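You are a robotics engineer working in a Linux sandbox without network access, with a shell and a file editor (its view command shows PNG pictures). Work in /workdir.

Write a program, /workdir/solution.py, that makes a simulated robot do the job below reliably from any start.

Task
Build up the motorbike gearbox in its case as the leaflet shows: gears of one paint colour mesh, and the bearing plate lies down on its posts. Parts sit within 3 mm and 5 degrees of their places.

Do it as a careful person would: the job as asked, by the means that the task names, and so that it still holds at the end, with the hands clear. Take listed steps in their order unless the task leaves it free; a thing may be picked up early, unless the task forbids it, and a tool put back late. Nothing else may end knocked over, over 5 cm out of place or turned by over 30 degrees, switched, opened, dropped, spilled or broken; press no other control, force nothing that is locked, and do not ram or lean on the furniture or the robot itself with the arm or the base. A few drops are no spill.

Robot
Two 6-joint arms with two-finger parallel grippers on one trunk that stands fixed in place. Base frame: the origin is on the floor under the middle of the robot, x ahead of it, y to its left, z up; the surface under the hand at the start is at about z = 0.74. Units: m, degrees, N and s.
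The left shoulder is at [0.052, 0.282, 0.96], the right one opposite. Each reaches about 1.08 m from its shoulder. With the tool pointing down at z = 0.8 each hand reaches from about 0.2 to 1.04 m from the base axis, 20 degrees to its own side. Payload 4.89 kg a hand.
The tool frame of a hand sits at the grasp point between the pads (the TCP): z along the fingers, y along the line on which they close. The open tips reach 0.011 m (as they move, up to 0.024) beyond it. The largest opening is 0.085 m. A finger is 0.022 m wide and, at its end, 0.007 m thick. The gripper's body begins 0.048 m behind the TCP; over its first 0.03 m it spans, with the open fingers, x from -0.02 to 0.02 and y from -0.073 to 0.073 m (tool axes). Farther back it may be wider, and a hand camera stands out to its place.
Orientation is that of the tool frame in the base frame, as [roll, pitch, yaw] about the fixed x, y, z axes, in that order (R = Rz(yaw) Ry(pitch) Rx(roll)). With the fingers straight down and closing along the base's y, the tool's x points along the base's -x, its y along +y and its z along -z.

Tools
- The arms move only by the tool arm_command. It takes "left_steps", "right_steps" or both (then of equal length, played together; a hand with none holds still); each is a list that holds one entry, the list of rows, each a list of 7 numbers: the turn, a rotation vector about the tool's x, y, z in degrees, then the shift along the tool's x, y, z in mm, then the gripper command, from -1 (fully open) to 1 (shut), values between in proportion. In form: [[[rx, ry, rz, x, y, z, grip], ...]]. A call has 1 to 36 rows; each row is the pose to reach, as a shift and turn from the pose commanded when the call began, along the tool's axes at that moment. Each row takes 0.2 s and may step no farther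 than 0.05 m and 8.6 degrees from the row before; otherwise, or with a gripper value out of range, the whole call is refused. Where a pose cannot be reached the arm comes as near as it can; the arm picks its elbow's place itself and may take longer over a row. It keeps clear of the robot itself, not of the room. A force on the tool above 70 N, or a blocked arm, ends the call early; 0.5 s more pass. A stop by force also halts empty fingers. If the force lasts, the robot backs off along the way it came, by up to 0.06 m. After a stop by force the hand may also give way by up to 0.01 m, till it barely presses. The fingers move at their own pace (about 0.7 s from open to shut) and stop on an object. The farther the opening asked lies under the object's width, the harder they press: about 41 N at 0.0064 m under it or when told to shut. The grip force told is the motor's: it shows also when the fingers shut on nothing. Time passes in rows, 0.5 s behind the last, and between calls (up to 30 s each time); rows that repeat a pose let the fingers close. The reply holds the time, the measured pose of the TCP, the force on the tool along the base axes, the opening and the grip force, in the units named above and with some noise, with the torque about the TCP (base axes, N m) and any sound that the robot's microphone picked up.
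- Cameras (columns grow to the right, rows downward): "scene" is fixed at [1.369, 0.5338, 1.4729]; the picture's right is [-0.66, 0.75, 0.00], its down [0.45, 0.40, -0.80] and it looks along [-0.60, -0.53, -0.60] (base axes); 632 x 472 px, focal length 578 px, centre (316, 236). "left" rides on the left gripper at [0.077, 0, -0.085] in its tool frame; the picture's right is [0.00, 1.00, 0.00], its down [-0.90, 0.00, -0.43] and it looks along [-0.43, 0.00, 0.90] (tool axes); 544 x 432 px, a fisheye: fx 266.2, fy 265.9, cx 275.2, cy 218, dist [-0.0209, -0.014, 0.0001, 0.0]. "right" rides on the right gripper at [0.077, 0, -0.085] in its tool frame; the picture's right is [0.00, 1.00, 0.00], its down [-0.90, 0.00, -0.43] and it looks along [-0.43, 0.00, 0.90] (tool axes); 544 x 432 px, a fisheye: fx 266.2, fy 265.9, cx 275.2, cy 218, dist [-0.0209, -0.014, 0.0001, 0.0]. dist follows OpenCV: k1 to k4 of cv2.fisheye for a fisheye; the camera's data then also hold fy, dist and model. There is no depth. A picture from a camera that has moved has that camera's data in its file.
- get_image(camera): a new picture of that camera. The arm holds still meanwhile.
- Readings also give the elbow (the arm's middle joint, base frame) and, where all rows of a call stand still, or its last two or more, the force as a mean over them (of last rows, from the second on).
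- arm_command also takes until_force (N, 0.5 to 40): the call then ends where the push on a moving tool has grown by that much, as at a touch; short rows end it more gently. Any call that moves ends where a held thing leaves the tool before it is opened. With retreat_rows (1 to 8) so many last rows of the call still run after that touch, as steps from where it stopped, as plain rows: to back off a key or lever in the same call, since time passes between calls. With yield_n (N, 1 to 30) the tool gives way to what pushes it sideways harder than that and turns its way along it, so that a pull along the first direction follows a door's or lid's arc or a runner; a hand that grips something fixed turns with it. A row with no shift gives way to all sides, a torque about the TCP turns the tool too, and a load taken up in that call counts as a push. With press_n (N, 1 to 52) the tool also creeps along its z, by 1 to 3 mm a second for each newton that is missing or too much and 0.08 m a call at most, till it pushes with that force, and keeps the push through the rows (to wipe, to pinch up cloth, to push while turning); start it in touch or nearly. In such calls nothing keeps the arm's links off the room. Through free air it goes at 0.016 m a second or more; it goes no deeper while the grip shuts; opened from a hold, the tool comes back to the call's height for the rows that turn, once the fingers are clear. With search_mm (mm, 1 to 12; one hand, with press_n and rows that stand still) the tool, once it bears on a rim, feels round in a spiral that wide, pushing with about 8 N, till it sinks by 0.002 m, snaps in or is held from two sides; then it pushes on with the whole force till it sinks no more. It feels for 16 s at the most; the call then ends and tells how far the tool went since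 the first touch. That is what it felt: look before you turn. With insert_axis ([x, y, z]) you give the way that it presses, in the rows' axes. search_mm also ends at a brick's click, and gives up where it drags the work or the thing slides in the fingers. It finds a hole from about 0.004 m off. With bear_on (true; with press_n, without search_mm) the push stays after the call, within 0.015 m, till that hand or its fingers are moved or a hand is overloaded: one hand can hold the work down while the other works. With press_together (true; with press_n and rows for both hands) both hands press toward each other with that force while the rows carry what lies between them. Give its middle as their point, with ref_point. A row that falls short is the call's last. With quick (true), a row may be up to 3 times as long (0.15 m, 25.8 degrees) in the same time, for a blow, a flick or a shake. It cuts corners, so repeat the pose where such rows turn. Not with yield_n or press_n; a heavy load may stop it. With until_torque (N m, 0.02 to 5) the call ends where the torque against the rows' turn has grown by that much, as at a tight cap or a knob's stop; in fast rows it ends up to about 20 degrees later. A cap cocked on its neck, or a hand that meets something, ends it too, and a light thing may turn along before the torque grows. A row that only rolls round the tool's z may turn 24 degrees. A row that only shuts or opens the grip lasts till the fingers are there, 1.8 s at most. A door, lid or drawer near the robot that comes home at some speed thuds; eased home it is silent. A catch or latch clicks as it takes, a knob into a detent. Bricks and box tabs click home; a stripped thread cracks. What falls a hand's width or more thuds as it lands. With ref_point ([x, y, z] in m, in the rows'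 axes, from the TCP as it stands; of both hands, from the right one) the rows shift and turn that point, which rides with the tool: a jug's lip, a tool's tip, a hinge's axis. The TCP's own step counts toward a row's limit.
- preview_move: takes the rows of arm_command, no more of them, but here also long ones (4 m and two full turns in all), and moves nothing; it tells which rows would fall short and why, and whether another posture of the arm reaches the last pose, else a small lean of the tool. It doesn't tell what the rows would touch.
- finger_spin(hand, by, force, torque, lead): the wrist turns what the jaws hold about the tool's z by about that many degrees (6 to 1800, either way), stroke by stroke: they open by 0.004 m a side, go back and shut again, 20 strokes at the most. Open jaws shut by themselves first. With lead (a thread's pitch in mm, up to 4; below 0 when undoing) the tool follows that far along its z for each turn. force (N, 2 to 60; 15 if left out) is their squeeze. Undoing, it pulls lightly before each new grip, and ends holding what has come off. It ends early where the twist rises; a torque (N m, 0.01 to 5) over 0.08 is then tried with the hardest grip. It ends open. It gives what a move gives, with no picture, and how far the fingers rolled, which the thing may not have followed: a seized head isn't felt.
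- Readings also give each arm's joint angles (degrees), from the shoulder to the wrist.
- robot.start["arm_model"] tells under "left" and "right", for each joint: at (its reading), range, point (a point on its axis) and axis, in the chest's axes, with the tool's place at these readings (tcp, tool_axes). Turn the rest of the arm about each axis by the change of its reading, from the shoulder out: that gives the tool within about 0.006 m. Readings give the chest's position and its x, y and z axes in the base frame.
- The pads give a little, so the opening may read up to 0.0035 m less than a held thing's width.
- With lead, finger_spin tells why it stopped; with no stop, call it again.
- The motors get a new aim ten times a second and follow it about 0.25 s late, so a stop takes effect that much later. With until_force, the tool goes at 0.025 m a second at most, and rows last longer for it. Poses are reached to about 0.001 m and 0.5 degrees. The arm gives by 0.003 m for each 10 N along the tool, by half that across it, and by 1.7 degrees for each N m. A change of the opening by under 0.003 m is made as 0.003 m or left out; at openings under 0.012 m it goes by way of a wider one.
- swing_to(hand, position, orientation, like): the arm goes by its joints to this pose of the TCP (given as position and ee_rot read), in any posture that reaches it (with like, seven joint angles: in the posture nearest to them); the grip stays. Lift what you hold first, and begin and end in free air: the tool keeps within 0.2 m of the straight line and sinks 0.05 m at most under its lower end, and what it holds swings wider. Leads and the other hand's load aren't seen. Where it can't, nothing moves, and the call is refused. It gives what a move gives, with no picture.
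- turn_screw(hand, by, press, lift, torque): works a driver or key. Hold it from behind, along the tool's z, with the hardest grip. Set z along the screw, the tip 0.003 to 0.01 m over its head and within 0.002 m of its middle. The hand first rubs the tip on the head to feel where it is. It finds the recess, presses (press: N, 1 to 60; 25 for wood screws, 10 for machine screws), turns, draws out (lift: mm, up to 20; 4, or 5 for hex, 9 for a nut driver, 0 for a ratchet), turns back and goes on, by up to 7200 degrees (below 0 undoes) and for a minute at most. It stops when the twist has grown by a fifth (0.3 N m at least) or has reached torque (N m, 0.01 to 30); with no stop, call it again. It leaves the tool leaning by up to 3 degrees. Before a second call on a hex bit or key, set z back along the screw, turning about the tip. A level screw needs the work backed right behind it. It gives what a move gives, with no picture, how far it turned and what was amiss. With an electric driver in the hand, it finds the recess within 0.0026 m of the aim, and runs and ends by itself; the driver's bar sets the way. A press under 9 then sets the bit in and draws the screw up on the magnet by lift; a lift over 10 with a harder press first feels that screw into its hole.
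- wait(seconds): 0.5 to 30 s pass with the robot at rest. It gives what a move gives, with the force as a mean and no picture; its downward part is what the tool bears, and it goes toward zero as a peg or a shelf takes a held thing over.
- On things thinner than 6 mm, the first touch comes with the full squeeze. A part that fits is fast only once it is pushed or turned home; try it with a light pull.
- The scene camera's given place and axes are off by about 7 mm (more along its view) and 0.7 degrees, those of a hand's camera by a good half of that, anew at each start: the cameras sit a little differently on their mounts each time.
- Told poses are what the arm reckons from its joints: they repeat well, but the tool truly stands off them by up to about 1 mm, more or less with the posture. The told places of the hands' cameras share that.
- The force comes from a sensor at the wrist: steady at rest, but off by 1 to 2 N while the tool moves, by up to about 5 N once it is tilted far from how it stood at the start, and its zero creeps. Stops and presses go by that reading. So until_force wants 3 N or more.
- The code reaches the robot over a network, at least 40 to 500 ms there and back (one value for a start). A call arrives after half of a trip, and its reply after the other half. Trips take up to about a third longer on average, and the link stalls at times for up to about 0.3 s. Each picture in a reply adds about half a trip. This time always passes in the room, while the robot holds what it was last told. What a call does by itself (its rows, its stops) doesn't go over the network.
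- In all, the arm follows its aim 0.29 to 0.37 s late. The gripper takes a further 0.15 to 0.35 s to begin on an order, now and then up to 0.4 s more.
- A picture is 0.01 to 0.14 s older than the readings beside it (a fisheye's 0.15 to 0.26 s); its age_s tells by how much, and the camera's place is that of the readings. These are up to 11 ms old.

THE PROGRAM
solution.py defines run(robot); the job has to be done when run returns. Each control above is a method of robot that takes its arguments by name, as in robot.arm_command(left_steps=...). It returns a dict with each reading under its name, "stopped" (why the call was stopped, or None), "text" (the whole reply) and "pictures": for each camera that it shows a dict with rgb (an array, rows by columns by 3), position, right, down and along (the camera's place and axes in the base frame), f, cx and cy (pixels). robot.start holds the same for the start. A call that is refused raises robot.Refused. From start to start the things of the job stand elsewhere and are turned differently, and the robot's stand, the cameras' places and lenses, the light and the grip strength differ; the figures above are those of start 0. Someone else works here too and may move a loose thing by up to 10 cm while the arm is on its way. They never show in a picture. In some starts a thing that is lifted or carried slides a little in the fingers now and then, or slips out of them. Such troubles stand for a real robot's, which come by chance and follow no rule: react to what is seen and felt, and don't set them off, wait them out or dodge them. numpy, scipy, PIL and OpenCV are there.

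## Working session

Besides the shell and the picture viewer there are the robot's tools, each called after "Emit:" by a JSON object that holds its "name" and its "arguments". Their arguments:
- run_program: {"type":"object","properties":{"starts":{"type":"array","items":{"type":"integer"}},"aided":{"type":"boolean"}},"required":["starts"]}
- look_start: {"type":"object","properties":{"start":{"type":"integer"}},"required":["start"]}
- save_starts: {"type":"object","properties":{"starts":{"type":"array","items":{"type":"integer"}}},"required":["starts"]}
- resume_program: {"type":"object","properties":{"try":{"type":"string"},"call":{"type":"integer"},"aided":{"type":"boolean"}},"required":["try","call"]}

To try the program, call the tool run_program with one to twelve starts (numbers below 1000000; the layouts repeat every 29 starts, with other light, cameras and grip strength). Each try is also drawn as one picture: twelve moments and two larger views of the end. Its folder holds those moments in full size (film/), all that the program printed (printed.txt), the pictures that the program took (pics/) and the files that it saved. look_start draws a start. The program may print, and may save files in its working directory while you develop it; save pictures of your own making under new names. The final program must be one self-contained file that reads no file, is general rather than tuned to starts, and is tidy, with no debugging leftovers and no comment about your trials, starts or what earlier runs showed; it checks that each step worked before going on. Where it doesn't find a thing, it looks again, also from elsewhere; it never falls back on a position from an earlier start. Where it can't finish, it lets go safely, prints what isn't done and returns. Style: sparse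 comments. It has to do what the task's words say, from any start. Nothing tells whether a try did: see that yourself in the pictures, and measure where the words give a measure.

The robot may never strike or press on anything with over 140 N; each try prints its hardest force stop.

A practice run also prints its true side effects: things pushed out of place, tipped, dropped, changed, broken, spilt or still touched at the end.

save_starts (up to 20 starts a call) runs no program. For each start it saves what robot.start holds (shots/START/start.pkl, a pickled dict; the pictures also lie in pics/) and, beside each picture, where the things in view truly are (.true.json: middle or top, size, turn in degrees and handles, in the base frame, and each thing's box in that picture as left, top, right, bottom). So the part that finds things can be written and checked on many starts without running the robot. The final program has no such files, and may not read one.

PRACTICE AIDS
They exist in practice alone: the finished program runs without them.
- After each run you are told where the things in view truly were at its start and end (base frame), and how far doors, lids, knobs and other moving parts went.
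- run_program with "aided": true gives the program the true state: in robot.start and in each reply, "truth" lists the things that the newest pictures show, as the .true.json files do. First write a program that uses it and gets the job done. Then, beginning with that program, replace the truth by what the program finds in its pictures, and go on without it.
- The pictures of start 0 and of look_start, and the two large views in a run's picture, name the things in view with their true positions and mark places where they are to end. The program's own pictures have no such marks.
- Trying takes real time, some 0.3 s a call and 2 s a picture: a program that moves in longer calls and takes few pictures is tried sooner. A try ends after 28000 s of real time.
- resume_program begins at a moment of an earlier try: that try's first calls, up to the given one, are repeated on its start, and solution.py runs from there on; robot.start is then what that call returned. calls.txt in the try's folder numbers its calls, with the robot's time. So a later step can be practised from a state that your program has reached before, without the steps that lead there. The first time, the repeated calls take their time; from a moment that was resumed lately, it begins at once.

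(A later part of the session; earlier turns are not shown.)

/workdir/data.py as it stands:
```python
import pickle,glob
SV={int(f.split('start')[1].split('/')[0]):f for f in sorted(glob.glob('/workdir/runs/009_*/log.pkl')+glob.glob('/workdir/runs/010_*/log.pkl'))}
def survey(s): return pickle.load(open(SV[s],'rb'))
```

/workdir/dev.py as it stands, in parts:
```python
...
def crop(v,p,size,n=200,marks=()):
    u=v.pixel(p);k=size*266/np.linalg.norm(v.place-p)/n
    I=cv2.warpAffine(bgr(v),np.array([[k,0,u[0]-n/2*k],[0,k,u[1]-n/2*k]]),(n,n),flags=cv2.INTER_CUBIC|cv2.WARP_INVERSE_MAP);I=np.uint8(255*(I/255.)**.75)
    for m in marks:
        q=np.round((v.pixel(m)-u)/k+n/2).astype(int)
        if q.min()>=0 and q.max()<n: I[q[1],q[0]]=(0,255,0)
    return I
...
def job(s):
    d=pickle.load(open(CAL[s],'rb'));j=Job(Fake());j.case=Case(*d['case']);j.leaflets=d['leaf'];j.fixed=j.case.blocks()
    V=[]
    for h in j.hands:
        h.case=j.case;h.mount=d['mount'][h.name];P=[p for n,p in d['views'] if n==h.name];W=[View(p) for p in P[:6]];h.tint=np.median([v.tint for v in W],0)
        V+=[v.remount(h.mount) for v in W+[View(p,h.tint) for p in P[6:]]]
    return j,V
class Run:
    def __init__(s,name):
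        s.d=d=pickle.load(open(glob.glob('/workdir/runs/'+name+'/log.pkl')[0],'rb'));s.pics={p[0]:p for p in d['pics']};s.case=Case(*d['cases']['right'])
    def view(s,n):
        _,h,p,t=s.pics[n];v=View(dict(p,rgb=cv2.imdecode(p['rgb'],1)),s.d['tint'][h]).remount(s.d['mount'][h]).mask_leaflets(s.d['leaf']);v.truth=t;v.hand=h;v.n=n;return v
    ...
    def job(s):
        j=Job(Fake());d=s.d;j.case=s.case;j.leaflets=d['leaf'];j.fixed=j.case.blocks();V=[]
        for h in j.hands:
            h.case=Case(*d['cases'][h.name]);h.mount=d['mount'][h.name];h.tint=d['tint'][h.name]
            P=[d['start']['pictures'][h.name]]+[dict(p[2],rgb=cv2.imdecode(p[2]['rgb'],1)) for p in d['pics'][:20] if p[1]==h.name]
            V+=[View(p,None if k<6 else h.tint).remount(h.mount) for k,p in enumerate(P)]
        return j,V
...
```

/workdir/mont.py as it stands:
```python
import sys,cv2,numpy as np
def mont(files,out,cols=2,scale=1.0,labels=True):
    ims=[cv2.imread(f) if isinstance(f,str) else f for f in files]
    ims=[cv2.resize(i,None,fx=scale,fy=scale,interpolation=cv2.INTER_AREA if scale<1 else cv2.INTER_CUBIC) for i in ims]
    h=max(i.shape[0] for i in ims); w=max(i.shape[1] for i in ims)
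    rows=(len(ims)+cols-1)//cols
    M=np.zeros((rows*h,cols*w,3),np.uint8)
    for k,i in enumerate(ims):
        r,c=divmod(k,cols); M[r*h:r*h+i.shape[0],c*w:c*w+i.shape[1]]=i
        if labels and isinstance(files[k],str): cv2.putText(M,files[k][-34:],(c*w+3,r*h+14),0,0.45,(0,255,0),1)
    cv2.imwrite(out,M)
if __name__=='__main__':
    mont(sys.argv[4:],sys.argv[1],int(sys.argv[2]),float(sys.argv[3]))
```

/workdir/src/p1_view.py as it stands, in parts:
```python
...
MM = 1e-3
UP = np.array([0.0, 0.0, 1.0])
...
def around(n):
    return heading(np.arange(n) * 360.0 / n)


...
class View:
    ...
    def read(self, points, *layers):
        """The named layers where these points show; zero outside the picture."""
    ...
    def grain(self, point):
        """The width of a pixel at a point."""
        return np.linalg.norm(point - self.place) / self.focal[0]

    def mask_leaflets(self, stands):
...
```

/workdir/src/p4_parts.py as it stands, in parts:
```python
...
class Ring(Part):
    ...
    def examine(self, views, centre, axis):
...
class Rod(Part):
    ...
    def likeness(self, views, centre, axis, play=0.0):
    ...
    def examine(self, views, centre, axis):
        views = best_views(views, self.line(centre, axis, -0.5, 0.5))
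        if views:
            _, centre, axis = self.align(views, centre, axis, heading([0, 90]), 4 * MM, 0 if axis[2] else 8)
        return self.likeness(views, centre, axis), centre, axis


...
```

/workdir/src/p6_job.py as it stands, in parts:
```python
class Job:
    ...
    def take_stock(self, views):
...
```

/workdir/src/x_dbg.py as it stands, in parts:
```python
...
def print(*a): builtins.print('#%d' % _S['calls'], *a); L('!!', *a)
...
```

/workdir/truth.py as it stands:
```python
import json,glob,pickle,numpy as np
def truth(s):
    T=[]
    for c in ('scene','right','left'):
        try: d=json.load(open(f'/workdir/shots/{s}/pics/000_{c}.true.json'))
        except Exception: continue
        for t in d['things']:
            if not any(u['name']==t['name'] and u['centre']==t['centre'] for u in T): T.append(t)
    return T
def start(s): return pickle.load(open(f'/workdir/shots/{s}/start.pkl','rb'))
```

Emit:
{"name": "run_program", "arguments": {"starts": [31,39,40,45,50,57], "aided": true}}

```text
start 31: the program ran to its end; ended at 1021 s after 514 calls; force stops 0; side effects: none; picture: runs/028_start31/film.png
truly, at the start (base frame, m): input shaft middle [0.691, 0.037, 0.795], turned 88.0 degrees; output shaft middle [0.746, 0.034, 0.795], turned 88.0 degrees; selector drum middle [0.924, -0.06, 0.789], turned -129.0 degrees; first input gear middle [0.954, -0.215, 0.746], turned -31.0 degrees; first output gear middle [0.727, -0.42, 0.746], turned -5.0 degrees; second input gear middle [0.765, -0.327, 0.746], turned -162.0 degrees; second output gear middle [0.632, -0.407, 0.746], turned 71.0 degrees; third input gear middle [0.673, -0.335, 0.746], turned -117.0 degrees; third output gear middle [0.907, -0.438, 0.746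], turned -128.0 degrees; fourth input gear middle [0.655, -0.15, 0.746], turned 143.0 degrees; fourth output gear middle [0.653, -0.244, 0.746], turned 119.0 degrees; thrust collar middle [0.899, -0.255, 0.745], turned -134.0 degrees; case dowel middle [0.71, -0.142, 0.753], turned -58.0 degrees; thrust collar middle [0.719, -0.272, 0.745], turned -17.0 degrees; case dowel middle [0.657, -0.081, 0.753], turned -11.0 degrees; bearing plate middle [0.823, 0.174, 0.745], turned 152.0 degrees
truly, at the end (base frame, m): input shaft middle [0.789, -0.16, 0.801], turned 165.0 degrees; output shaft middle [0.791, -0.119, 0.801], turned 80.0 degrees; selector drum middle [0.786, -0.206, 0.801], turned -92.0 degrees; first output gear middle [0.791, -0.119, 0.783], turned -8.0 degrees; second input gear middle [0.789, -0.161, 0.794], turned -166.0 degrees; second output gear middle [0.791, -0.119, 0.795], turned 140.0 degrees; third input gear middle [0.789, -0.16, 0.806], turned -120.0 degrees; third output gear middle [0.791, -0.119, 0.806], turned -129.0 degrees; fourth input gear middle [0.789, -0.161, 0.818], turned 160.0 degrees; fourth output gear middle [0.791, -0.119, 0.818], turned 116.0 degrees; thrust collar middle [0.789, -0.16, 0.829], turned -137.0 degrees; case dowel middle [0.794, -0.07, 0.837], turned 27.0 degrees; thrust collar middle [0.791, -0.119, 0.829], turned 15.0 degrees; case dowel middle [0.784, -0.238, 0.837], turned -14.0 degrees; bearing plate middle [0.789, -0.154, 0.841], turned 87.0 degrees; hub leaflet middle [0.469, -0.724, 0.873], turned 87.0 degrees
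#514 The gearbox is built up.

start 39: the program ran to its end; ended at 1017 s after 480 calls; force stops 0; side effects: none; picture: runs/028_start39/film.png
truly, at the start (base frame, m): input shaft middle [0.672, -0.002, 0.795], turned 90.0 degrees; output shaft middle [0.727, -0.001, 0.795], turned 90.0 degrees; selector drum middle [0.858, -0.064, 0.789], turned -175.0 degrees; first input gear middle [0.855, -0.322, 0.746], turned 42.0 degrees; first output gear middle [0.723, -0.363, 0.746], turned 57.0 degrees; second input gear middle [0.935, -0.42, 0.746], turned 102.0 degrees; second output gear middle [0.581, -0.299, 0.746], turned 74.0 degrees; third input gear middle [0.503, -0.388, 0.746], turned -75.0 degrees; third output gear middle [0.987, -0.163, 0.746], turned 161.0 degrees; fourth input gear middle [0.584, -0.165, 0.746], turned -32.0 degrees; fourth output gear middle [0.946, -0.353, 0.746], turned -140.0 degrees; thrust collar middle [0.613, 0.024, 0.745], turned 14.0 degrees; case dowel middle [0.817, 0.139, 0.753], turned -59.0 degrees; thrust collar middle [0.839, -0.26, 0.745], turned -97.0 degrees; case dowel middle [0.638, -0.189, 0.753], turned 96.0 degrees; bearing plate middle [0.647, 0.101, 0.745], turned 9.0 degrees
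truly, at the end (base frame, m): output shaft middle [0.734, -0.121, 0.801], turned 88.0 degrees; selector drum middle [0.731, -0.208, 0.801], turned -177.0 degrees; first output gear middle [0.734, -0.121, 0.783], turned 55.0 degrees; second input gear middle [0.732, -0.162, 0.794], turned 100.0 degrees; second output gear middle [0.734, -0.121, 0.795], turned 73.0 degrees; third input gear middle [0.732, -0.162, 0.806], turned -22.0 degrees; third output gear middle [0.733, -0.121, 0.806], turned -121.0 degrees; fourth input gear middle [0.732, -0.162, 0.818], turned -35.0 degrees; fourth output gear middle [0.734, -0.121, 0.818], turned -77.0 degrees; case dowel middle [0.729, -0.24, 0.837], turned 32.0 degrees; case dowel middle [0.735, -0.072, 0.837], turned 99.0 degrees; bearing plate middle [0.733, -0.157, 0.841], turned 88.0 degrees; hub leaflet middle [0.424, -0.732, 0.873], turned 88.0 degrees; blue mailer front wall middle [0.394, 0.49, 0.741], turned to 0.0 degrees (shut 90.0, open 0.0); blue mailer middle [0.479, 0.487, 0.741], turned -92.0 degrees; blue mailer left back ear middle [0.567, 0.599, 0.741], turned to 0.0 degrees (shut 90.0, open 0.0)
truly, parts that move: blue mailer front wall turns from 90 (shut) to 0 (open) degrees: 0 at the start, 0 to 0 on the way, 0 at the end; blue mailer left back ear turns from 90 (shut) to 0 (open) degrees: 0 at the start, 0 to 0 on the way, 0 at the end
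#480 The gearbox is built up.

start 40: the program crashed; ended at 2389 s after 1101 calls; force stops 0; side effects: none; picture: runs/028_start40/film.png
truly, at the start (base frame, m): input shaft middle [0.765, 0.102, 0.795], turned 94.0 degrees; output shaft middle [0.82, 0.106, 0.795], turned 94.0 degrees; selector drum middle [0.752, 0.03, 0.795], turned -19.0 degrees; first input gear middle [1.017, -0.197, 0.746], turned 19.0 degrees; first output gear middle [0.906, -0.322, 0.746], turned 154.0 degrees; second input gear middle [0.992, -0.105, 0.746], turned -17.0 degrees; second output gear middle [0.647, -0.397, 0.746], turned -113.0 degrees; third input gear middle [0.742, -0.288, 0.746], turned 28.0 degrees; third output gear middle [1.029, -0.311, 0.746], turned 90.0 degrees; fourth input gear middle [0.697, -0.056, 0.746], turned -132.0 degrees; fourth output gear middle [0.705, -0.216, 0.746], turned 85.0 degrees; thrust collar middle [1.039, -0.043, 0.745], turned -139.0 degrees; case dowel middle [0.873, -0.247, 0.753], turned 49.0 degrees; thrust collar middle [0.846, 0.182, 0.745], turned -108.0 degrees; case dowel middle [0.731, 0.154, 0.753], turned -76.0 degrees; bearing plate middle [0.718, 0.282, 0.745], turned 45.0 degrees
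truly, at the end (base frame, m): input shaft middle [0.819, -0.078, 0.801], turned -44.0 degrees; output shaft middle [0.817, -0.037, 0.801], turned -174.0 degrees; selector drum middle [0.752, 0.031, 0.795], turned -19.0 degrees; first input gear middle [0.819, -0.078, 0.783], turned 102.0 degrees; first output gear middle [0.818, -0.037, 0.783], turned -111.0 degrees; second input gear middle [0.819, -0.078, 0.794], turned 44.0 degrees; second output gear middle [0.817, -0.037, 0.795], turned -27.0 degrees; third input gear middle [0.82, -0.078, 0.806], turned 30.0 degrees; third output gear middle [0.817, -0.037, 0.806], turned -162.0 degrees; fourth input gear middle [0.819, -0.078, 0.818], turned -131.0 degrees; fourth output gear middle [0.818, -0.037, 0.818], turned 87.0 degrees; thrust collar middle [0.819, -0.078, 0.829], turned -122.0 degrees; case dowel middle [0.873, -0.247, 0.753], turned 49.0 degrees; thrust collar middle [0.818, -0.037, 0.829], turned -16.0 degrees; case dowel middle [0.822, -0.156, 0.841], turned 15.0 degrees; bearing plate middle [0.718, 0.282, 0.745], turned 45.0 degrees
#448 Trying again: the case dowel is not home: the fingers felt +3 mm.
#453 Trying again: the case dowel slipped out of the fingers.
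#518 Trying again: the fingers did not get the case dowel.
#582 Trying again: the fingers did not get the case dowel.
#646 Trying again: the fingers did not get the case dowel.
#710 Trying again: the fingers did not get the case dowel.
#775 Trying again: the fingers did not get the case dowel.
#839 Trying again: the fingers did not get the case dowel.
#903 Trying again: the fingers did not get the case dowel.
#973 Trying again: the fingers did not get the case dowel.
call cap

start 45: the program ran to its end; ended at 1119 s after 513 calls; force stops 0; side effects: none; picture: runs/028_start45/film.png
truly, at the start (base frame, m): input shaft middle [0.666, 0.192, 0.795], turned 80.0 degrees; output shaft middle [0.721, 0.183, 0.795], turned 80.0 degrees; selector drum middle [0.913, 0.074, 0.789], turned 131.0 degrees; first input gear middle [0.9, -0.28, 0.746], turned 132.0 degrees; first output gear middle [0.658, -0.212, 0.746], turned 103.0 degrees; second input gear middle [0.838, 0.013, 0.746], turned -38.0 degrees; second output gear middle [0.545, -0.282, 0.746], turned -53.0 degrees; third input gear middle [0.564, -0.116, 0.746], turned 99.0 degrees; third output gear middle [0.756, -0.189, 0.746], turned -171.0 degrees; fourth input gear middle [0.908, -0.088, 0.746], turned -78.0 degrees; fourth output gear middle [0.595, -0.019, 0.746], turned 7.0 degrees; thrust collar middle [0.571, 0.062, 0.745], turned 24.0 degrees; case dowel middle [0.983, 0.153, 0.753], turned -153.0 degrees; thrust collar middle [0.98, 0.083, 0.745], turned 177.0 degrees; case dowel middle [0.668, 0.067, 0.759], turned 31.0 degrees; bearing plate middle [0.782, 0.326, 0.745], turned 152.0 degrees
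truly, at the end (base frame, m): input shaft middle [0.721, 0.016, 0.801], turned -133.0 degrees; output shaft middle [0.723, 0.057, 0.801], turned 78.0 degrees; selector drum middle [0.913, 0.074, 0.789], turned 131.0 degrees; first input gear middle [0.722, 0.016, 0.783], turned 129.0 degrees; first output gear middle [0.723, 0.057, 0.783], turned 101.0 degrees; second input gear middle [0.722, 0.015, 0.794], turned 30.0 degrees; second output gear middle [0.723, 0.057, 0.795], turned -51.0 degrees; third input gear middle [0.722, 0.016, 0.806], turned 98.0 degrees; third output gear middle [0.723, 0.057, 0.806], turned -83.0 degrees; fourth input gear middle [0.722, 0.016, 0.818], turned -21.0 degrees; fourth output gear middle [0.723, 0.057, 0.818], turned 5.0 degrees; thrust collar middle [0.721, 0.016, 0.829], turned 22.0 degrees; case dowel middle [0.983, 0.153, 0.753], turned -153.0 degrees; thrust collar middle [0.98, 0.083, 0.745], turned 177.0 degrees; case dowel middle [0.668, 0.067, 0.759], turned 31.0 degrees; bearing plate middle [0.782, 0.326, 0.745], turned 152.0 degrees
#295 Trying again: the yellow output gear slipped out of the fingers.
#453 Trying again: the thrust collar could not be taken where it was.
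#461 Trying again: the thrust collar could not be taken where it was.
#511 Stopped: the thrust collar lies where the fingers cannot get at it.
#513 Not fitted: thrust collar, case dowel, case dowel, selector drum, bearing plate.

start 50: the program ran to its end; ended at 1045 s after 488 calls; force stops 0; side effects: none; picture: runs/028_start50/film.png
truly, at the start (base frame, m): input shaft middle [0.746, 0.018, 0.795], turned 86.0 degrees; output shaft middle [0.801, 0.014, 0.795], turned 86.0 degrees; selector drum middle [0.932, -0.155, 0.789], turned -60.0 degrees; first input gear middle [0.912, -0.276, 0.746], turned -90.0 degrees; first output gear middle [0.731, -0.389, 0.746], turned 65.0 degrees; second input gear middle [0.924, -0.42, 0.746], turned 29.0 degrees; second output gear middle [0.591, -0.446, 0.746], turned 54.0 degrees; third input gear middle [0.634, -0.178, 0.746], turned 162.0 degrees; third output gear middle [1.012, -0.33, 0.746], turned 54.0 degrees; fourth input gear middle [0.681, -0.253, 0.746], turned 26.0 degrees; fourth output gear middle [0.878, -0.346, 0.746], turned 170.0 degrees; thrust collar middle [0.766, -0.319, 0.745], turned -119.0 degrees; case dowel middle [0.907, 0.117, 0.753], turned -62.0 degrees; thrust collar middle [0.712, -0.098, 0.745], turned -11.0 degrees; case dowel middle [1.05, -0.03, 0.753], turned -4.0 degrees; bearing plate middle [0.782, 0.205, 0.745], turned 179.0 degrees
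truly, at the end (base frame, m): input shaft middle [0.793, -0.158, 0.801], turned 174.0 degrees; output shaft middle [0.794, -0.117, 0.801], turned 84.0 degrees; selector drum middle [0.932, -0.155, 0.789], turned -60.0 degrees; first output gear middle [0.794, -0.116, 0.783], turned 62.0 degrees; second input gear middle [0.792, -0.157, 0.794], turned 26.0 degrees; second output gear middle [0.794, -0.117, 0.795], turned 141.0 degrees; third input gear middle [0.793, -0.158, 0.806], turned 110.0 degrees; third output gear middle [0.794, -0.117, 0.806], turned 148.0 degrees; fourth input gear middle [0.793, -0.158, 0.818], turned 62.0 degrees; fourth output gear middle [0.794, -0.117, 0.818], turned 167.0 degrees; thrust collar middle [0.793, -0.157, 0.829], turned -122.0 degrees; case dowel middle [0.79, -0.236, 0.837], turned 26.0 degrees; thrust collar middle [0.794, -0.117, 0.829], turned 82.0 degrees; case dowel middle [1.01, -0.064, 0.745], turned -44.0 degrees; bearing plate middle [0.782, 0.205, 0.745], turned 179.0 degrees; hub leaflet middle [0.482, -0.726, 0.873], turned 88.0 degrees
#424 Trying again: the case dowel could not be taken where it was.
#435 Trying again: the case dowel could not be taken where it was.
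#486 Stopped: the case dowel lies where the fingers cannot get at it.
#488 Not fitted: case dowel, selector drum, bearing plate.

start 57: the program ran to its end; ended at 1509 s after 635 calls; force stops 0; side effects: none; picture: runs/028_start57/film.png
truly, at the start (base frame, m): input shaft middle [0.638, 0.162, 0.795], turned 82.0 degrees; output shaft middle [0.693, 0.155, 0.795], turned 82.0 degrees; selector drum middle [0.835, -0.07, 0.755], turned 86.0 degrees; first input gear middle [0.938, -0.177, 0.746], turned -42.0 degrees; first output gear middle [0.861, -0.179, 0.746], turned 5.0 degrees; second input gear middle [0.775, -0.342, 0.746], turned -111.0 degrees; second output gear middle [0.597, -0.099, 0.746], turned 40.0 degrees; third input gear middle [0.601, -0.003, 0.746], turned 171.0 degrees; third output gear middle [0.705, -0.217, 0.746], turned 71.0 degrees; fourth input gear middle [0.597, -0.214, 0.746], turned 99.0 degrees; fourth output gear middle [0.778, -0.255, 0.746], turned 152.0 degrees; thrust collar middle [0.662, -0.331, 0.745], turned 50.0 degrees; case dowel middle [0.914, -0.117, 0.753], turned 178.0 degrees; thrust collar middle [0.997, 0.069, 0.745], turned -56.0 degrees; case dowel middle [0.571, 0.087, 0.753], turned 142.0 degrees; bearing plate middle [0.843, 0.297, 0.745], turned 142.0 degrees
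truly, at the end (base frame, m): input shaft middle [0.713, -0.053, 0.801], turned -10.0 degrees; output shaft middle [0.716, -0.012, 0.801], turned 77.0 degrees; selector drum middle [0.835, -0.07, 0.755], turned 86.0 degrees; first input gear middle [0.713, -0.053, 0.783], turned 40.0 degrees; first output gear middle [0.716, -0.012, 0.783], turned 0.0 degrees; second input gear middle [0.713, -0.053, 0.794], turned -113.0 degrees; second output gear middle [0.715, -0.012, 0.795], turned -27.0 degrees; third input gear middle [0.713, -0.053, 0.806], turned 137.0 degrees; third output gear middle [0.716, -0.012, 0.806], turned 69.0 degrees; fourth input gear middle [0.713, -0.053, 0.818], turned 98.0 degrees; fourth output gear middle [0.715, -0.012, 0.818], turned 148.0 degrees; thrust collar middle [0.662, -0.331, 0.745], turned 50.0 degrees; case dowel middle [0.914, -0.117, 0.753], turned 178.0 degrees; thrust collar middle [0.713, -0.053, 0.829], turned -85.0 degrees; case dowel middle [0.571, 0.087, 0.753], turned 142.0 degrees; bearing plate middle [0.843, 0.297, 0.745], turned 142.0 degrees
#180 Trying again: the fingers met something on their way to the yellow output gear.
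#420 Trying again: the fingers did not get the thrust collar.
#474 Trying again: the fingers did not get the thrust collar.
#529 Trying again: the fingers did not get the thrust collar.
#585 Trying again: the fingers did not get the thrust collar.
#633 Stopped: the thrust collar lies where the fingers cannot get at it.
#635 Not fitted: thrust collar, case dowel, case dowel, selector drum, bearing plate.
```

```bash
cd /workdir
echo == 40; awk '$1>=425 && $1<=520' runs/028_start40/dbg.txt | cut -c1-330; awk '$1>=432 && $1<=453' runs/028_start40/all.txt | cut -c1-200
```

```text
== 40
426 923s inspect case dowel 0.76 [731.1 154.3 753. ] [0.0, 0.0, 1.0] true[-0.1 -0.3 -0. ] tilt 0 yaw -76.0
431 932s   took right [731.1 154.3 780.2   0.    0. ] gap 10.0 hold [ 0.2  0.  27. ]
433 937s   slide [0. 0. 0.] true[ 0.5  0.2 -0.1] tilt 1 yaw 16.0
437 954s     {'press_n': 40, 'search_mm': 4} [ 823.6 -154.6  860.4] [-5.4, 0.9, 2.5] 0.01 stopped in row 10 (right hand): it sank and bears again, or is held from two sides; the commanded pose is now the measured one
438 956s   lowered [ 1.4  0.9 -3.6 -1.1  0.1]
445 967s     {'press_n': 50} [ 822.2 -156.9  876.9] [-9.9, -5.1, 48.9] 0.0 
448 971s   felt 2.6
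448 971s !! Trying again: the case dowel is not home: the fingers felt +3 mm.
453 980s     {} [ 822.4 -155.8  895.6] [-0.2, 0.7, -0.8] 0.0 stopped in row 6 (right hand): the held thing left the tool; the commanded pose is now the measured one
453 980s !! Trying again: the case dowel slipped out of the fingers.
466 1014s inspect case dowel 0.00 [860.   31.3 759. ] [0.0, 0.0, 1.0] true[ -38.  -187.3   82. ] tilt 0 yaw 15.0
471 1025s inspect case dowel 0.00 [871.7  24.7 751. ] [-0.03, 1.0, 0.0] true[ -49.7 -180.7   90. ] tilt 0 yaw 15.0
512 1098s   fit case dowel 0.24 [771.1  98.1 774.9] [-0.58, 0.61, 0.53] true[  50.9 -254.1   66.1] tilt 0 yaw 15.0
512 1098s   fit case dowel 0.41 [824.5 108.2 768.6] [-0.62, -0.75, 0.22] true[  -2.5 -264.2   72.4] tilt 0 yaw 15.0
512 1098s   fit case dowel 0.29 [857.  -41.3 756.1] [0.08, 1.0, 0.0] true[ -35.  -114.7   84.9] tilt 0 yaw 15.0
518 1124s !! Trying again: the fingers did not get the case dowel.
432 r 19 [  -0.2    0.1  -92.3  -92.  -309.7  -86.     1. ] -> [ 822.5 -156.1  903.1] [179.7, 0.2, -87.9] [0.3, 1.0, -0.8] 0.01 
434 r 4 [ 0.3  0.2 -0.2 -0.6  0.2 19.1  1. ] until_force=5.0 -> [ 822.9 -154.8  884.6] [-179.9, -0.1, -87.4] [0.2, 0.5, -0.1] 0.01 
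435 r 2 [-0.1 -0.1  0.2  0.4  0.5  0.4  1. ] -> [ 821.8 -155.5  883.7] [-179.9, -0.1, -87.9] [0.6, 0.6, -0.4] 0.01 
436 r 5 [-0.1 -0.1 -0.2 -0.  -0.3 20.7  1. ] until_force=6 -> [ 822.2 -155.4  872.4] [179.9, 0.1, -87.5] [0.9, 0.6, -2.2] 0.01 stopped in row 5 (right hand): the force on the tool changed by as much a
437 r 10 [0. 0. 0. 0. 0. 0. 1.] press_n=40 search_mm=4 -> [ 823.6 -154.6  860.4] [177.7, 0.0, -88.8] [-5.4, 0.9, 2.5] 0.01 stopped in row 10 (right hand): it sank and bears again, or is held from two 
438 r 2 [ 0.   0.   0.  -0.2  1.1 -1.   1. ] -> [ 823.6 -154.6  860.4] [177.7, 0.1, -88.8] [-1.3, 0.4, 0.2] 0.01 
439 r 1 [0.  0.  0.  0.  0.  0.  0.5] -> [ 823.6 -154.6  860.4] [177.7, 0.1, -88.8] [0.0, 0.3, 0.1] 0.0196 
440 r 3 [  2.3  -0.   -0.   -0.1   1.3 -31.6   0.5] -> [ 823.1 -154.   891.9] [-179.9, 0.0, -88.8] [0.7, 0.5, -1.6] 0.0196 
441 r 2 [-0.1 -0.  -1.1  1.7  1.  -0.1  0.5] -> [ 822.7 -156.3  891.9] [179.7, 0.3, -87.8] [0.2, 0.6, -0.8] 0.0196 
442 r 1 [0. 0. 0. 0. 0. 0. 1.] -> [ 823.  -156.4  893. ] [179.7, 0.3, -87.8] [0.1, 0.7, -0.9] 0.0 
443 r 2 [ 0.3  0.2 -0.1 -0.5  0.6  0.7  1. ] -> [ 821.9 -155.6  892.1] [-179.9, 0.0, -87.8] [0.0, 0.4, -0.7] 0.0 
444 r 5 [-0.1 -0.  -0.1  0.1 -0.2 22.8  1. ] until_force=5.0 -> [ 822.1 -155.7  878.8] [-179.9, 0.0, -87.8] [0.1, 0.0, 0.4] 0.0 stopped in row 5 (right hand): the force on the tool changed by as much 
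445 r 12 [0. 0. 0. 0. 0. 0. 1.] press_n=50 -> [ 822.2 -156.9  876.9] [-179.1, -0.1, -87.8] [-9.9, -5.1, 48.9] 0.0 
446 r 2 [  0.    0.    0.    1.    1.9 -22.1   1. ] -> [ 821.4 -157.   876.9] [-179.4, 0.1, -87.8] [3.3, 0.7, 8.4] 0.0 
447 r 2 [ 0.   0.   0.  -0.1 -0.7 -3.8  1. ] -> [ 820.9 -157.   876.8] [-179.9, 0.0, -87.8] [0.7, 0.5, 1.5] 0.0 
448 r 2 [ -0.1  -0.   -0.1  -1.3  -1.3 -15.2   1. ] -> [ 822.  -155.4  891.2] [-180.0, 0.0, -87.3] [-0.2, 0.4, -0.5] 0.0 
449 r 2 [ -0.    0.    2.7   0.3  -0.1 -23.    1. ] -> [ 822.  -155.5  913.8] [180.0, 0.0, -90.0] [-0.1, 0.9, -0.4] 0.0 
450 r 1 [0.  0.  0.  0.  0.  0.  0.5] -> [ 821.9 -155.4  913.8] [180.0, 0.0, -90.0] [-0.2, 0.8, -0.2] 0.022 
451 r 10 [ 0.  -0.   0.   0.3 -0.3 47.   0.5] until_force=5.0 -> [ 822.7 -156.   867.1] [180.0, 0.0, -90.0] [-0.1, 0.7, -0.1] 0.022 
452 r 1 [0. 0. 0. 0. 0. 0. 1.] -> [ 822.8 -156.   867.3] [180.0, 0.0, -90.0] [0.7, 0.4, 0.5] 0.01 
453 r 8 [  0.   -0.    0.   -0.    0.1 -47.2   1. ] -> [ 822.4 -155.8  895.6] [-179.9, 0.0, -90.0] [-0.2, 0.7, -0.8] 0.0 stopped in row 6 (right hand): the held thing left the tool; the commanded pose
```

```bash
cd /workdir; echo == 45; grep -h "collar\|set down" runs/028_start45/dbg.txt | cut -c1-160; awk '$1>=55 && $1<=130' runs/028_start45/dbg.txt | cut -c1-160; echo == 50;  awk '($1>=55 && $1<=110) || $1>420' runs/028_start50/dbg.txt | cut -c1-160; echo == 57; awk '$1>=405' runs/028_start57/dbg.txt | cut -c1-160;  awk '$1>=414 && $1<=420' runs/028_start57/all.txt | cut -c1-200
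```

```text
== 45
81 187s inspect thrust collar 0.84 [979.9  83.  745. ] [0.0, 0.0, 1.0] true[ 0.1  0.  -0. ] tilt 0 yaw 177.0
196 453s inspect thrust collar 0.93 [979.4  82.1 745. ] [0.0, 0.0, 1.0] true[ 0.6  0.9 -0. ] tilt 0 yaw 177.0
392 860s   set down [837.4 -70.4 793.   30.4  10. ]
432 930s inspect thrust collar 0.84 [570.8  61.8 745. ] [0.0, 0.0, 1.0] true[ 0.2  0.2 -0. ] tilt 0 yaw 24.0
453 971s inspect thrust collar 0.93 [980.1  82.8 745. ] [0.0, 0.0, 1.0] true[-0.1  0.2 -0. ] tilt 0 yaw 177.0
453 971s !! Trying again: the thrust collar could not be taken where it was.
461 1004s inspect thrust collar 0.93 [979.7  83.  745. ] [0.0, 0.0, 1.0] true[ 0.3 -0.  -0. ] tilt 0 yaw 177.0
461 1004s !! Trying again: the thrust collar could not be taken where it was.
511 1101s   fit thrust collar 0.41 [669.5 192.7 770.9] [0.16, 0.29, 0.94] true[  51.5 -176.7   58.1] tilt 0 yaw 22.0
511 1101s   fit thrust collar 0.48 [722.2 182.8 769.2] [-0.01, 0.44, 0.9] true[  -1.2 -166.8   59.8] tilt 0 yaw 22.0
511 1101s   fit thrust collar 0.59 [758.7  42.3 757.4] [-0.03, 0.02, 1.0] true[-37.7 -26.3  71.6] tilt 0 yaw 22.0
511 1101s !! Stopped: the thrust collar lies where the fingers cannot get at it.
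513 1118s !! Not fitted: thrust collar, case dowel, case dowel, selector drum, bearing plate.
65 131s stock; missing: [] [721.5  21.8 740. ] 87.8
71 168s inspect selector drum 0.66 [912.8  74.3 789. ] [0.0, 0.0, 1.0] true[ 0.2 -0.3 -0. ] tilt 0 yaw 131.0
75 175s inspect output shaft 0.68 [720.3 183.1 795. ] [0.0, 0.0, 1.0] true[ 0.7 -0.1 -0. ] tilt 0 yaw 80.0
79 183s inspect input shaft 0.47 [667.1 192.2 795. ] [0.0, 0.0, 1.0] true[-1.1 -0.2 -0. ] tilt 0 yaw 80.0
81 187s inspect thrust collar 0.84 [979.9  83.  745. ] [0.0, 0.0, 1.0] true[ 0.1  0.  -0. ] tilt 0 yaw 177.0
81 187s inspect case dowel 0.00 [ 280.1 -146.1  753. ] [0.0, 0.0, 1.0] true[387.9 213.1   6. ] tilt 0 yaw 31.0
== 50
65 127s stock; missing: [] [ 792.4 -152.5  740. ] 87.7
69 160s inspect selector drum 0.63 [ 931.8 -155.8  789. ] [0.0, 0.0, 1.0] true[ 0.2  0.8 -0. ] tilt 0 yaw -60.0
73 168s inspect output shaft 0.64 [800.5  13.6 795. ] [0.0, 0.0, 1.0] true[ 0.5  0.4 -0. ] tilt 0 yaw 86.0
77 175s inspect input shaft 0.46 [745.1  17.4 795. ] [0.0, 0.0, 1.0] true[ 0.9  0.6 -0. ] tilt 0 yaw 86.0
84 195s inspect case dowel 0.78 [1049.6  -31.1  753. ] [0.0, 0.0, 1.0] true[ 0.4  1.1 -0. ] tilt 0 yaw -4.0
91 220s   took left [744.4  17.4 822.4  -0.   10. ] gap 13.9 hold [ 4.9 -0.  27.4]
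104 257s inspect input shaft 0.46 [746.   16.1 794.6] [0.0, 0.0, 1.0] true[-1.   0.9  0.4] tilt 0 yaw 86.0
109 268s   took right [746.   16.1 821.8   0.    0. ] gap 13.9 hold [-0.3 -0.  27.4]
424 888s inspect case dowel 0.69 [1009.4  -64.7  745. ] [0.7, 0.72, 0.0] true[0.6 0.7 0. ] tilt 90 yaw -44.0
424 888s !! Trying again: the case dowel could not be taken where it was.
435 927s inspect case dowel 0.71 [1009.4  -64.9  745. ] [0.7, 0.72, 0.0] true[0.6 0.9 0. ] tilt 90 yaw -44.0
435 927s !! Trying again: the case dowel could not be taken where it was.
486 1025s   fit case dowel 0.29 [752.6  23.3 764.4] [-0.71, -0.67, 0.2] true[  37.4 -259.3   72.6] tilt 1 yaw 26.0
486 1025s   fit case dowel 0.31 [796.4  15.5 768.1] [0.96, -0.25, 0.1] true[213.6 -79.5 -23.1] tilt 90 yaw -44.0
486 1025s   fit case dowel 0.73 [1009.8  -63.9  745.6] [-0.73, -0.66, 0.19] true[ 0.2 -0.1 -0.6] tilt 90 yaw -44.0
486 1025s !! Stopped: the case dowel lies where the fingers cannot get at it.
488 1045s !! Not fitted: case dowel, selector drum, bearing plate.
488 1045s end; real 778 s, cpu 72
== 57
413 954s   fit thrust collar 0.60 [694.3 157.  769.1] [0.04, 0.54, 0.84] true[  18.7 -210.    59.9] tilt 0 yaw -85.0
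413 954s   fit thrust collar 0.54 [642.2 166.8 765.9] [-0.1, 0.53, 0.84] true[  70.8 -219.8   63.1] tilt 0 yaw -85.0
413 954s   fit thrust collar 0.51 [749.5 -26.1 763.3] [0.49, 0.54, 0.69] true[-36.5 -26.9  65.7] tilt 0 yaw -85.0
420 984s !! Trying again: the fingers did not get the thrust collar.
468 1088s   fit thrust collar 0.58 [693.9 156.2 768.1] [0.6, -0.49, 0.63] true[  19.1 -209.2   60.9] tilt 0 yaw -85.0
468 1088s   fit thrust collar 0.58 [641.1 165.8 768.5] [-0.06, 0.47, 0.88] true[  71.9 -218.8   60.5] tilt 0 yaw -85.0
468 1088s   fit thrust collar 0.57 [749.9 -26.7 760.8] [0.08, -0.25, 0.96] true[-36.9 -26.3  68.2] tilt 0 yaw -85.0
474 1111s !! Trying again: the fingers did not get the thrust collar.
522 1217s   fit thrust collar 0.61 [693.8 156.6 767.6] [0.61, -0.52, 0.6] true[  19.2 -209.6   61.4] tilt 0 yaw -85.0
522 1217s   fit thrust collar 0.56 [641.7 166.2 767.9] [-0.04, 0.46, 0.88] true[  71.3 -219.2   61.1] tilt 0 yaw -85.0
522 1217s   fit thrust collar 0.54 [750.8 -26.5 762. ] [0.22, 0.53, 0.82] true[-37.8 -26.5  67. ] tilt 0 yaw -85.0
529 1247s !! Trying again: the fingers did not get the thrust collar.
577 1353s   fit thrust collar 0.60 [693.8 156.4 767.5] [0.6, -0.52, 0.6] true[  19.2 -209.4   61.5] tilt 0 yaw -85.0
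577 1353s   fit thrust collar 0.57 [641.5 165.6 768.6] [-0.15, 0.5, 0.85] true[  71.5 -218.6   60.4] tilt 0 yaw -85.0
577 1353s   fit thrust collar 0.56 [751.  -26.2 762.3] [0.15, 0.54, 0.83] true[-38.  -26.8  66.7] tilt 0 yaw -85.0
585 1386s !! Trying again: the fingers did not get the thrust collar.
633 1492s   fit thrust collar 0.58 [693.7 156.1 768.5] [0.6, -0.47, 0.65] true[  19.3 -209.1   60.5] tilt 0 yaw -85.0
633 1492s   fit thrust collar 0.54 [642.1 166.3 766.9] [-0.09, 0.5, 0.86] true[  70.9 -219.3   62.1] tilt 0 yaw -85.0
633 1492s   fit thrust collar 0.61 [749.2 -27.4 764.3] [0.82, -0.3, 0.49] true[-36.2 -25.6  64.7] tilt 0 yaw -85.0
633 1492s !! Stopped: the thrust collar lies where the fingers cannot get at it.
635 1509s !! Not fitted: thrust collar, case dowel, case dowel, selector drum, bearing plate.
635 1509s end; real 1022 s, cpu 93
414 l 22 [  -5.    -1.3 -150.3    4.1 -129.8   26.4   -1. ] -> [724.3  98.2 873.6] [-180.0, 4.0, 172.7] [-1.1, -0.3, -0.7] 0.0848 
415 l 17 [ -3.3   3.1 -93.4  40.5  54.5  45.   -1. ] -> [694.  156.9 825.3] [-179.9, -0.2, -93.8] [-0.4, -0.1, -0.5] 0.0848 
416 l 1 [0.  0.  0.  0.  0.  0.  0.2] -> [694.  156.9 825.3] [-179.9, -0.2, -93.9] [-0.3, 0.0, -0.5] 0.0349 
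417 l 8 [-0.1 -0.2 -0.1 -0.2 -0.2 35.3  0.2] until_force=5.0 -> [694.  156.7 790.2] [180.0, 0.2, -93.9] [-0.4, -0.1, -0.1] 0.0349 
418 l 1 [0. 0. 0. 0. 0. 0. 1.] -> [694.  156.7 790.1] [180.0, 0.3, -93.9] [-0.3, -0.1, 0.0] 0.0 
419 l 1 [0.  0.  0.  0.  0.  0.  0.2] -> [694.  156.7 790.1] [180.0, 0.2, -93.9] [-0.5, -0.3, -0.2] 0.0349 
420 l 5 [ -0.    0.2  -0.1  -0.1   0.  -36.    0.2] -> [693.9 156.7 826.2] [180.0, 0.2, -93.9] [-0.5, -0.2, -0.8] 0.0349 
```

```bash
cd /workdir; awk '($1>=170 && $1<=195) || ($1>=325 && $1<405)' runs/028_start57/dbg.txt | cut -c1-140; awk '$1>=177 && $1<=180' runs/028_start57/all.txt | cut -c1-250; echo; awk '$1>=82 && $1<=200' runs/028_start45/dbg.txt | cut -c1-140; echo; grep -h -B1 "press_n=50" runs/02[5-8]_*/all.txt | grep -v "^--" | sed 's/.*-> //;s/stopped.*//' | awk 'NR%2{a=$0;next}{print a "|" $0}' | sed 's/\[[-0-9.]*, [-0-9.]*, [-0-9.]*\] \[/[/g'
```

```text
173 416s   felt -0.5
176 422s inspect yellow output gear 0.92 [596.1 -99.2 746. ] [0.0, 0.0, 1.0] true[ 0.9  0.2 -0. ] tilt 0 yaw 40.0
180 431s !! Trying again: the fingers met something on their way to the yellow output gear.
185 441s inspect yellow output gear 0.00 [601.1 -94.2 746. ] [0.0, 0.0, 1.0] true[-34.1 -50.8  -0. ] tilt 0 yaw 37.0
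194 465s inspect yellow output gear 0.98 [ 566.1 -145.2  746. ] [0.0, 0.0, 1.0] true[ 0.9  0.2 -0. ] tilt 0 yaw 37.0
329 773s inspect thrust collar 0.99 [997.1  70.1 745. ] [0.0, 0.0, 1.0] true[-0.1 -1.1 -0. ] tilt 0 yaw -56.0
334 786s   took left [994.4  77.6 767.1 110.  -35. ] gap 23.9 hold [-6.2  0.  22.1]
338 794s   set down [826.8  65.3 788.4 105.  -34.5]
341 799s inspect thrust collar 0.84 [833.4  41.7 745. ] [0.0, 0.0, 1.0] true[-0.4 -0.7  0. ] tilt 0 yaw -62.0
346 810s   took left [833.4  41.7 767.4 110.    0. ] gap 23.5 hold [ 0.4 -0.  22.3]
348 814s   slide [0. 0. 0.] true[-0.9 -0.5  0.3] tilt 0 yaw -85.0
351 820s   lowered [ 0.6 -0.6 -0.5  0.3  0. ]
357 831s   felt -1.0
361 843s inspect thrust collar 0.05 [ 657.8 -333.3  745. ] [0.0, 0.0, 1.0] true[ 4.2  2.3 -0. ] tilt 0 yaw 50.0
372 871s inspect thrust collar 0.01 [ 657.1 -333.   745. ] [0.0, 0.0, 1.0] true[ 4.9  2.  -0. ] tilt 0 yaw 50.0
177 r 2 [ 0.1  0.  -0.2  0.  -0.9 14.3 -1. ] -> [596.5 -98.5 801.9] [179.9, 0.0, -40.2] [-0.3, -0.5, 1.0] 0.0848 
178 r 1 [ 0.   0.   0.   0.   0.   0.  -0.6] -> [596.5 -98.6 801.9] [179.9, 0.0, -39.7] [-0.2, -0.5, 0.9] 0.0659 
179 r 9 [ 0.1 -0.   0.3  0.1  0.7 38.2 -0.6] until_force=5.0 -> [596.1 -99.  768.6] [-179.9, -0.2, -40.2] [-0.2, -0.3, 2.5] 0.0659 stopped in row 9 (right hand): the force on the tool changed by as much as was asked; the commanded pose now l
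180 r 2 [ -0.1   0.   -0.   -0.   -0.  -20.   -0.6] -> [595.4 -99.4 788.4] [-180.0, 0.0, -40.2] [0.1, -0.2, 0.0] 0.0659 

151 342s inspect case dowel 0.04 [ 596.2 -343.   745. ] [0.27, 0.96, 0.0] true[ 71.8 410.   14. ] tilt 0 yaw 31.0
151 342s inspect case dowel 0.00 [ 281.2 -155.1  753. ] [0.0, 0.0, 1.0] true[386.8 222.1   6. ] tilt 0 yaw 31.0
156 356s inspect case dowel 0.00 [ 587.9 -335.1  753. ] [0.0, 0.0, 1.0] true[ 80.1 402.1   6. ] tilt 0 yaw 31.0
177 406s inspect case dowel 0.00 [ 609.8 -409.4  745. ] [-0.33, 0.94, 0.0] true[ 58.2 476.4  14. ] tilt 0 yaw 31.0
182 418s inspect case dowel 0.00 [ 277.  -245.7  753. ] [0.0, 0.0, 1.0] true[391.  312.7   6. ] tilt 0 yaw 31.0
194 448s inspect case dowel 0.57 [ 625.5 -296.2  753. ] [0.0, 0.0, 1.0] true[ 42.5 363.2   6. ] tilt 0 yaw 31.0
196 453s inspect thrust collar 0.93 [979.4  82.1 745. ] [0.0, 0.0, 1.0] true[ 0.6  0.9 -0. ] tilt 0 yaw 177.0

[ 716.9 -195.6  878.7] [-0.5, 0.0, 1.5] 0.0 |[ 717.3 -195.7  873.9] [-10.5, -1.4, 49.8] 0.0 
[727.  -28.4 874.3] [-0.6, -0.2, 2.0] 0.0 |[726.9 -28.5 873.9] [-12.0, -6.6, 50.9] 0.0 
[ 790.  -151.5  874.3] [-0.2, -0.5, 1.9] 0.0 |[ 790.3 -151.6  874.1] [-12.0, -4.2, 49.8] 0.0 
[785.4  15.7 878.8] [0.0, -0.8, 1.7] 0.0 |[785.4  16.1 874.2] [-10.2, -6.0, 49.1] 0.0 
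[761.4 107.  877.9] [-0.8, -0.2, 1.7] 0.0 |[761.3 107.7 873.7] [-8.7, -3.8, 49.6] 0.0 
[780.2 -59.9 873.9] [-0.4, 0.3, 1.8] 0.0 |[780.1 -59.9 873.6] [-11.2, -4.5, 48.9] 0.0 
[650.8  70.5 874.4] [0.9, 0.5, 0.9] 0.0 |[650.7  70.5 874.1] [-9.0, -7.0, 49.1] 0.0 
[648.4 -97.2 877.7] [0.4, 0.6, 1.4] 0.0 |[648.9 -96.3 874.1] [-8.2, -3.5, 50.0] 0.0 
[ 684.3 -151.9  878.9] [-0.5, 0.6, 2.1] 0.0 |[ 684.5 -152.4  874. ] [-11.7, -6.3, 50.5] 0.0 
[695.6  16.  878.5] [-0.2, 0.4, 1.3] 0.0 |[695.9  16.3 874.2] [-11.7, -7.1, 51.5] 0.0 
[ 784.6 -237.8  878.6] [-0.1, 0.2, 1.8] 0.0 |[ 785.  -238.4  873.8] [-9.3, -3.4, 48.5] 0.0 
[794.3 -70.5 879. ] [0.3, -0.2, 1.8] 0.0 |[794.4 -70.3 873.8] [-7.1, -3.7, 50.8] 0.0 
[ 734.3 -177.5  874.9] [0.7, -0.1, 1.1] 0.0 |[ 734.6 -177.3  874.7] [-11.3, -3.9, 51.3] 0.0 
[753.3 -10.7 875. ] [-0.4, -0.5, 1.1] 0.0 |[753.2 -10.6 874.8] [-13.1, -7.5, 51.5] 0.0 
[772.7 -32.9 878.7] [-0.1, 0.4, 1.5] 0.0 |[773.1 -32.3 874. ] [-12.8, 8.2, 50.7] 0.0 
[772.8 135.3 874.2] [0.3, 0.4, 1.1] 0.0 |[772.7 135.3 873.9] [-11.1, 4.4, 49.8] 0.0 
[776.5 -97.5 873.8] [1.4, -0.5, 1.3] 0.0 |[776.7 -97.8 873.3] [-6.7, -4.2, 49.7] 0.0 
[778.7  70.6 873.7] [1.0, -0.4, 0.8] 0.0 |[778.6  70.4 873.4] [-9.5, -6.7, 50.9] 0.0 
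[ 785.6 -238.4  878.6] [0.4, 0.1, 1.5] 0.0 |[ 785.4 -238.3  873.8] [-8.7, -3.9, 51.0] 0.0 
[794.1 -70.1 879.1] [0.3, -0.1, 1.2] 0.0 |[794.1 -70.9 873.8] [-9.6, -4.4, 46.6] 0.0 
[ 729.2 -240.   877.5] [-0.3, -0.1, 1.8] 0.0 |[ 729.6 -241.1  873.6] [-12.3, -2.5, 49.8] 0.0 
[735.8 -72.3 878.2] [-0.5, 0.3, 1.4] 0.0 |[735.7 -73.1 873.7] [-10.5, -8.2, 51.1] 0.0 
[ 822.1 -155.7  878.8] [0.1, 0.0, 0.4] 0.0 |[ 822.2 -156.9  876.9] [-9.9, -5.1, 48.9] 0.0 
[ 789.1 -236.   873.8] [-0.9, -0.3, 1.2] 0.0 |[ 788.9 -235.8  873.5] [-12.1, -2.6, 50.8] 0.0 
```

```bash
cd /workdir; sed -i "s/for p in d\['pics'\]\[:20\]/for p in d['pics'][:s.n0]/; s/s.case=Case(\*d\['cases'\]\['right'\])$/s.case=Case(*d['cases']['right']);n=int(open(glob.glob('\/workdir\/runs\/'+name+'\/dbg.txt')[0]).read().split()[0]);s.n0=sum(p[0]<=n for p in d['pics'])/" dev.py; cat > t14.py <<'E'
from dev import *
r=Run('028_start57');c=np.array([.662,-.331,.75]);I=[]
for n in [n for n in r.pics if 358<n<=372]:
    v=r.view(n);I.append(crop(v,c,.06,200));cv2.putText(I[-1],str(n),(2,12),0,.45,(0,255,255))
r=Run('028_start45');c=np.array([.668,.067,.759]);j,V=r.job()
V=[v.mask_leaflets(j.leaflets) for v in V];V=sorted([v for v in V if v.read(c+around(8)*.01,'clear').min()>.9],key=lambda v:v.grain(c))
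I+=[I[0]*0]*(-len(I)%7)
p=j.parts[12]
for v in V[:7]: I.append(crop(v,c,.08,200));print('%.2f'%p.likeness([v],c,UP,2*MM),'%.2f'%(v.grain(c)*1e3),end=' | ')
print(p.likeness(V,c,UP,2*MM),p.examine(V,c,UP))
cv2.imwrite('v/a.png',np.vstack([np.hstack(I[k:k+7]) for k in range(0,len(I),7)]))
j.take_stock(V:=r.job()[1]);print([(p.centre,p.hints) for p in j.parts[12:14]])
E
rm -f v/a.png; python3 t14.py
```

```text
0.57 0.85 | 0.45 0.87 | 0.48 0.89 | 0.58 0.90 | 0.52 0.90 | 0.59 0.91 | 0.63 0.91 | 0.5680108070373535 (np.float64(0.5389568209648132), array([0.668, 0.067, 0.759]), array([0., 0., 1.]))
[(array([0.984, 0.153, 0.753]), [array([ 0.28 , -0.146,  0.753]), array([ 0.28 , -0.161,  0.753])]), (array([ 0.28 , -0.146,  0.753]), [array([ 0.28 , -0.161,  0.753])])]
```

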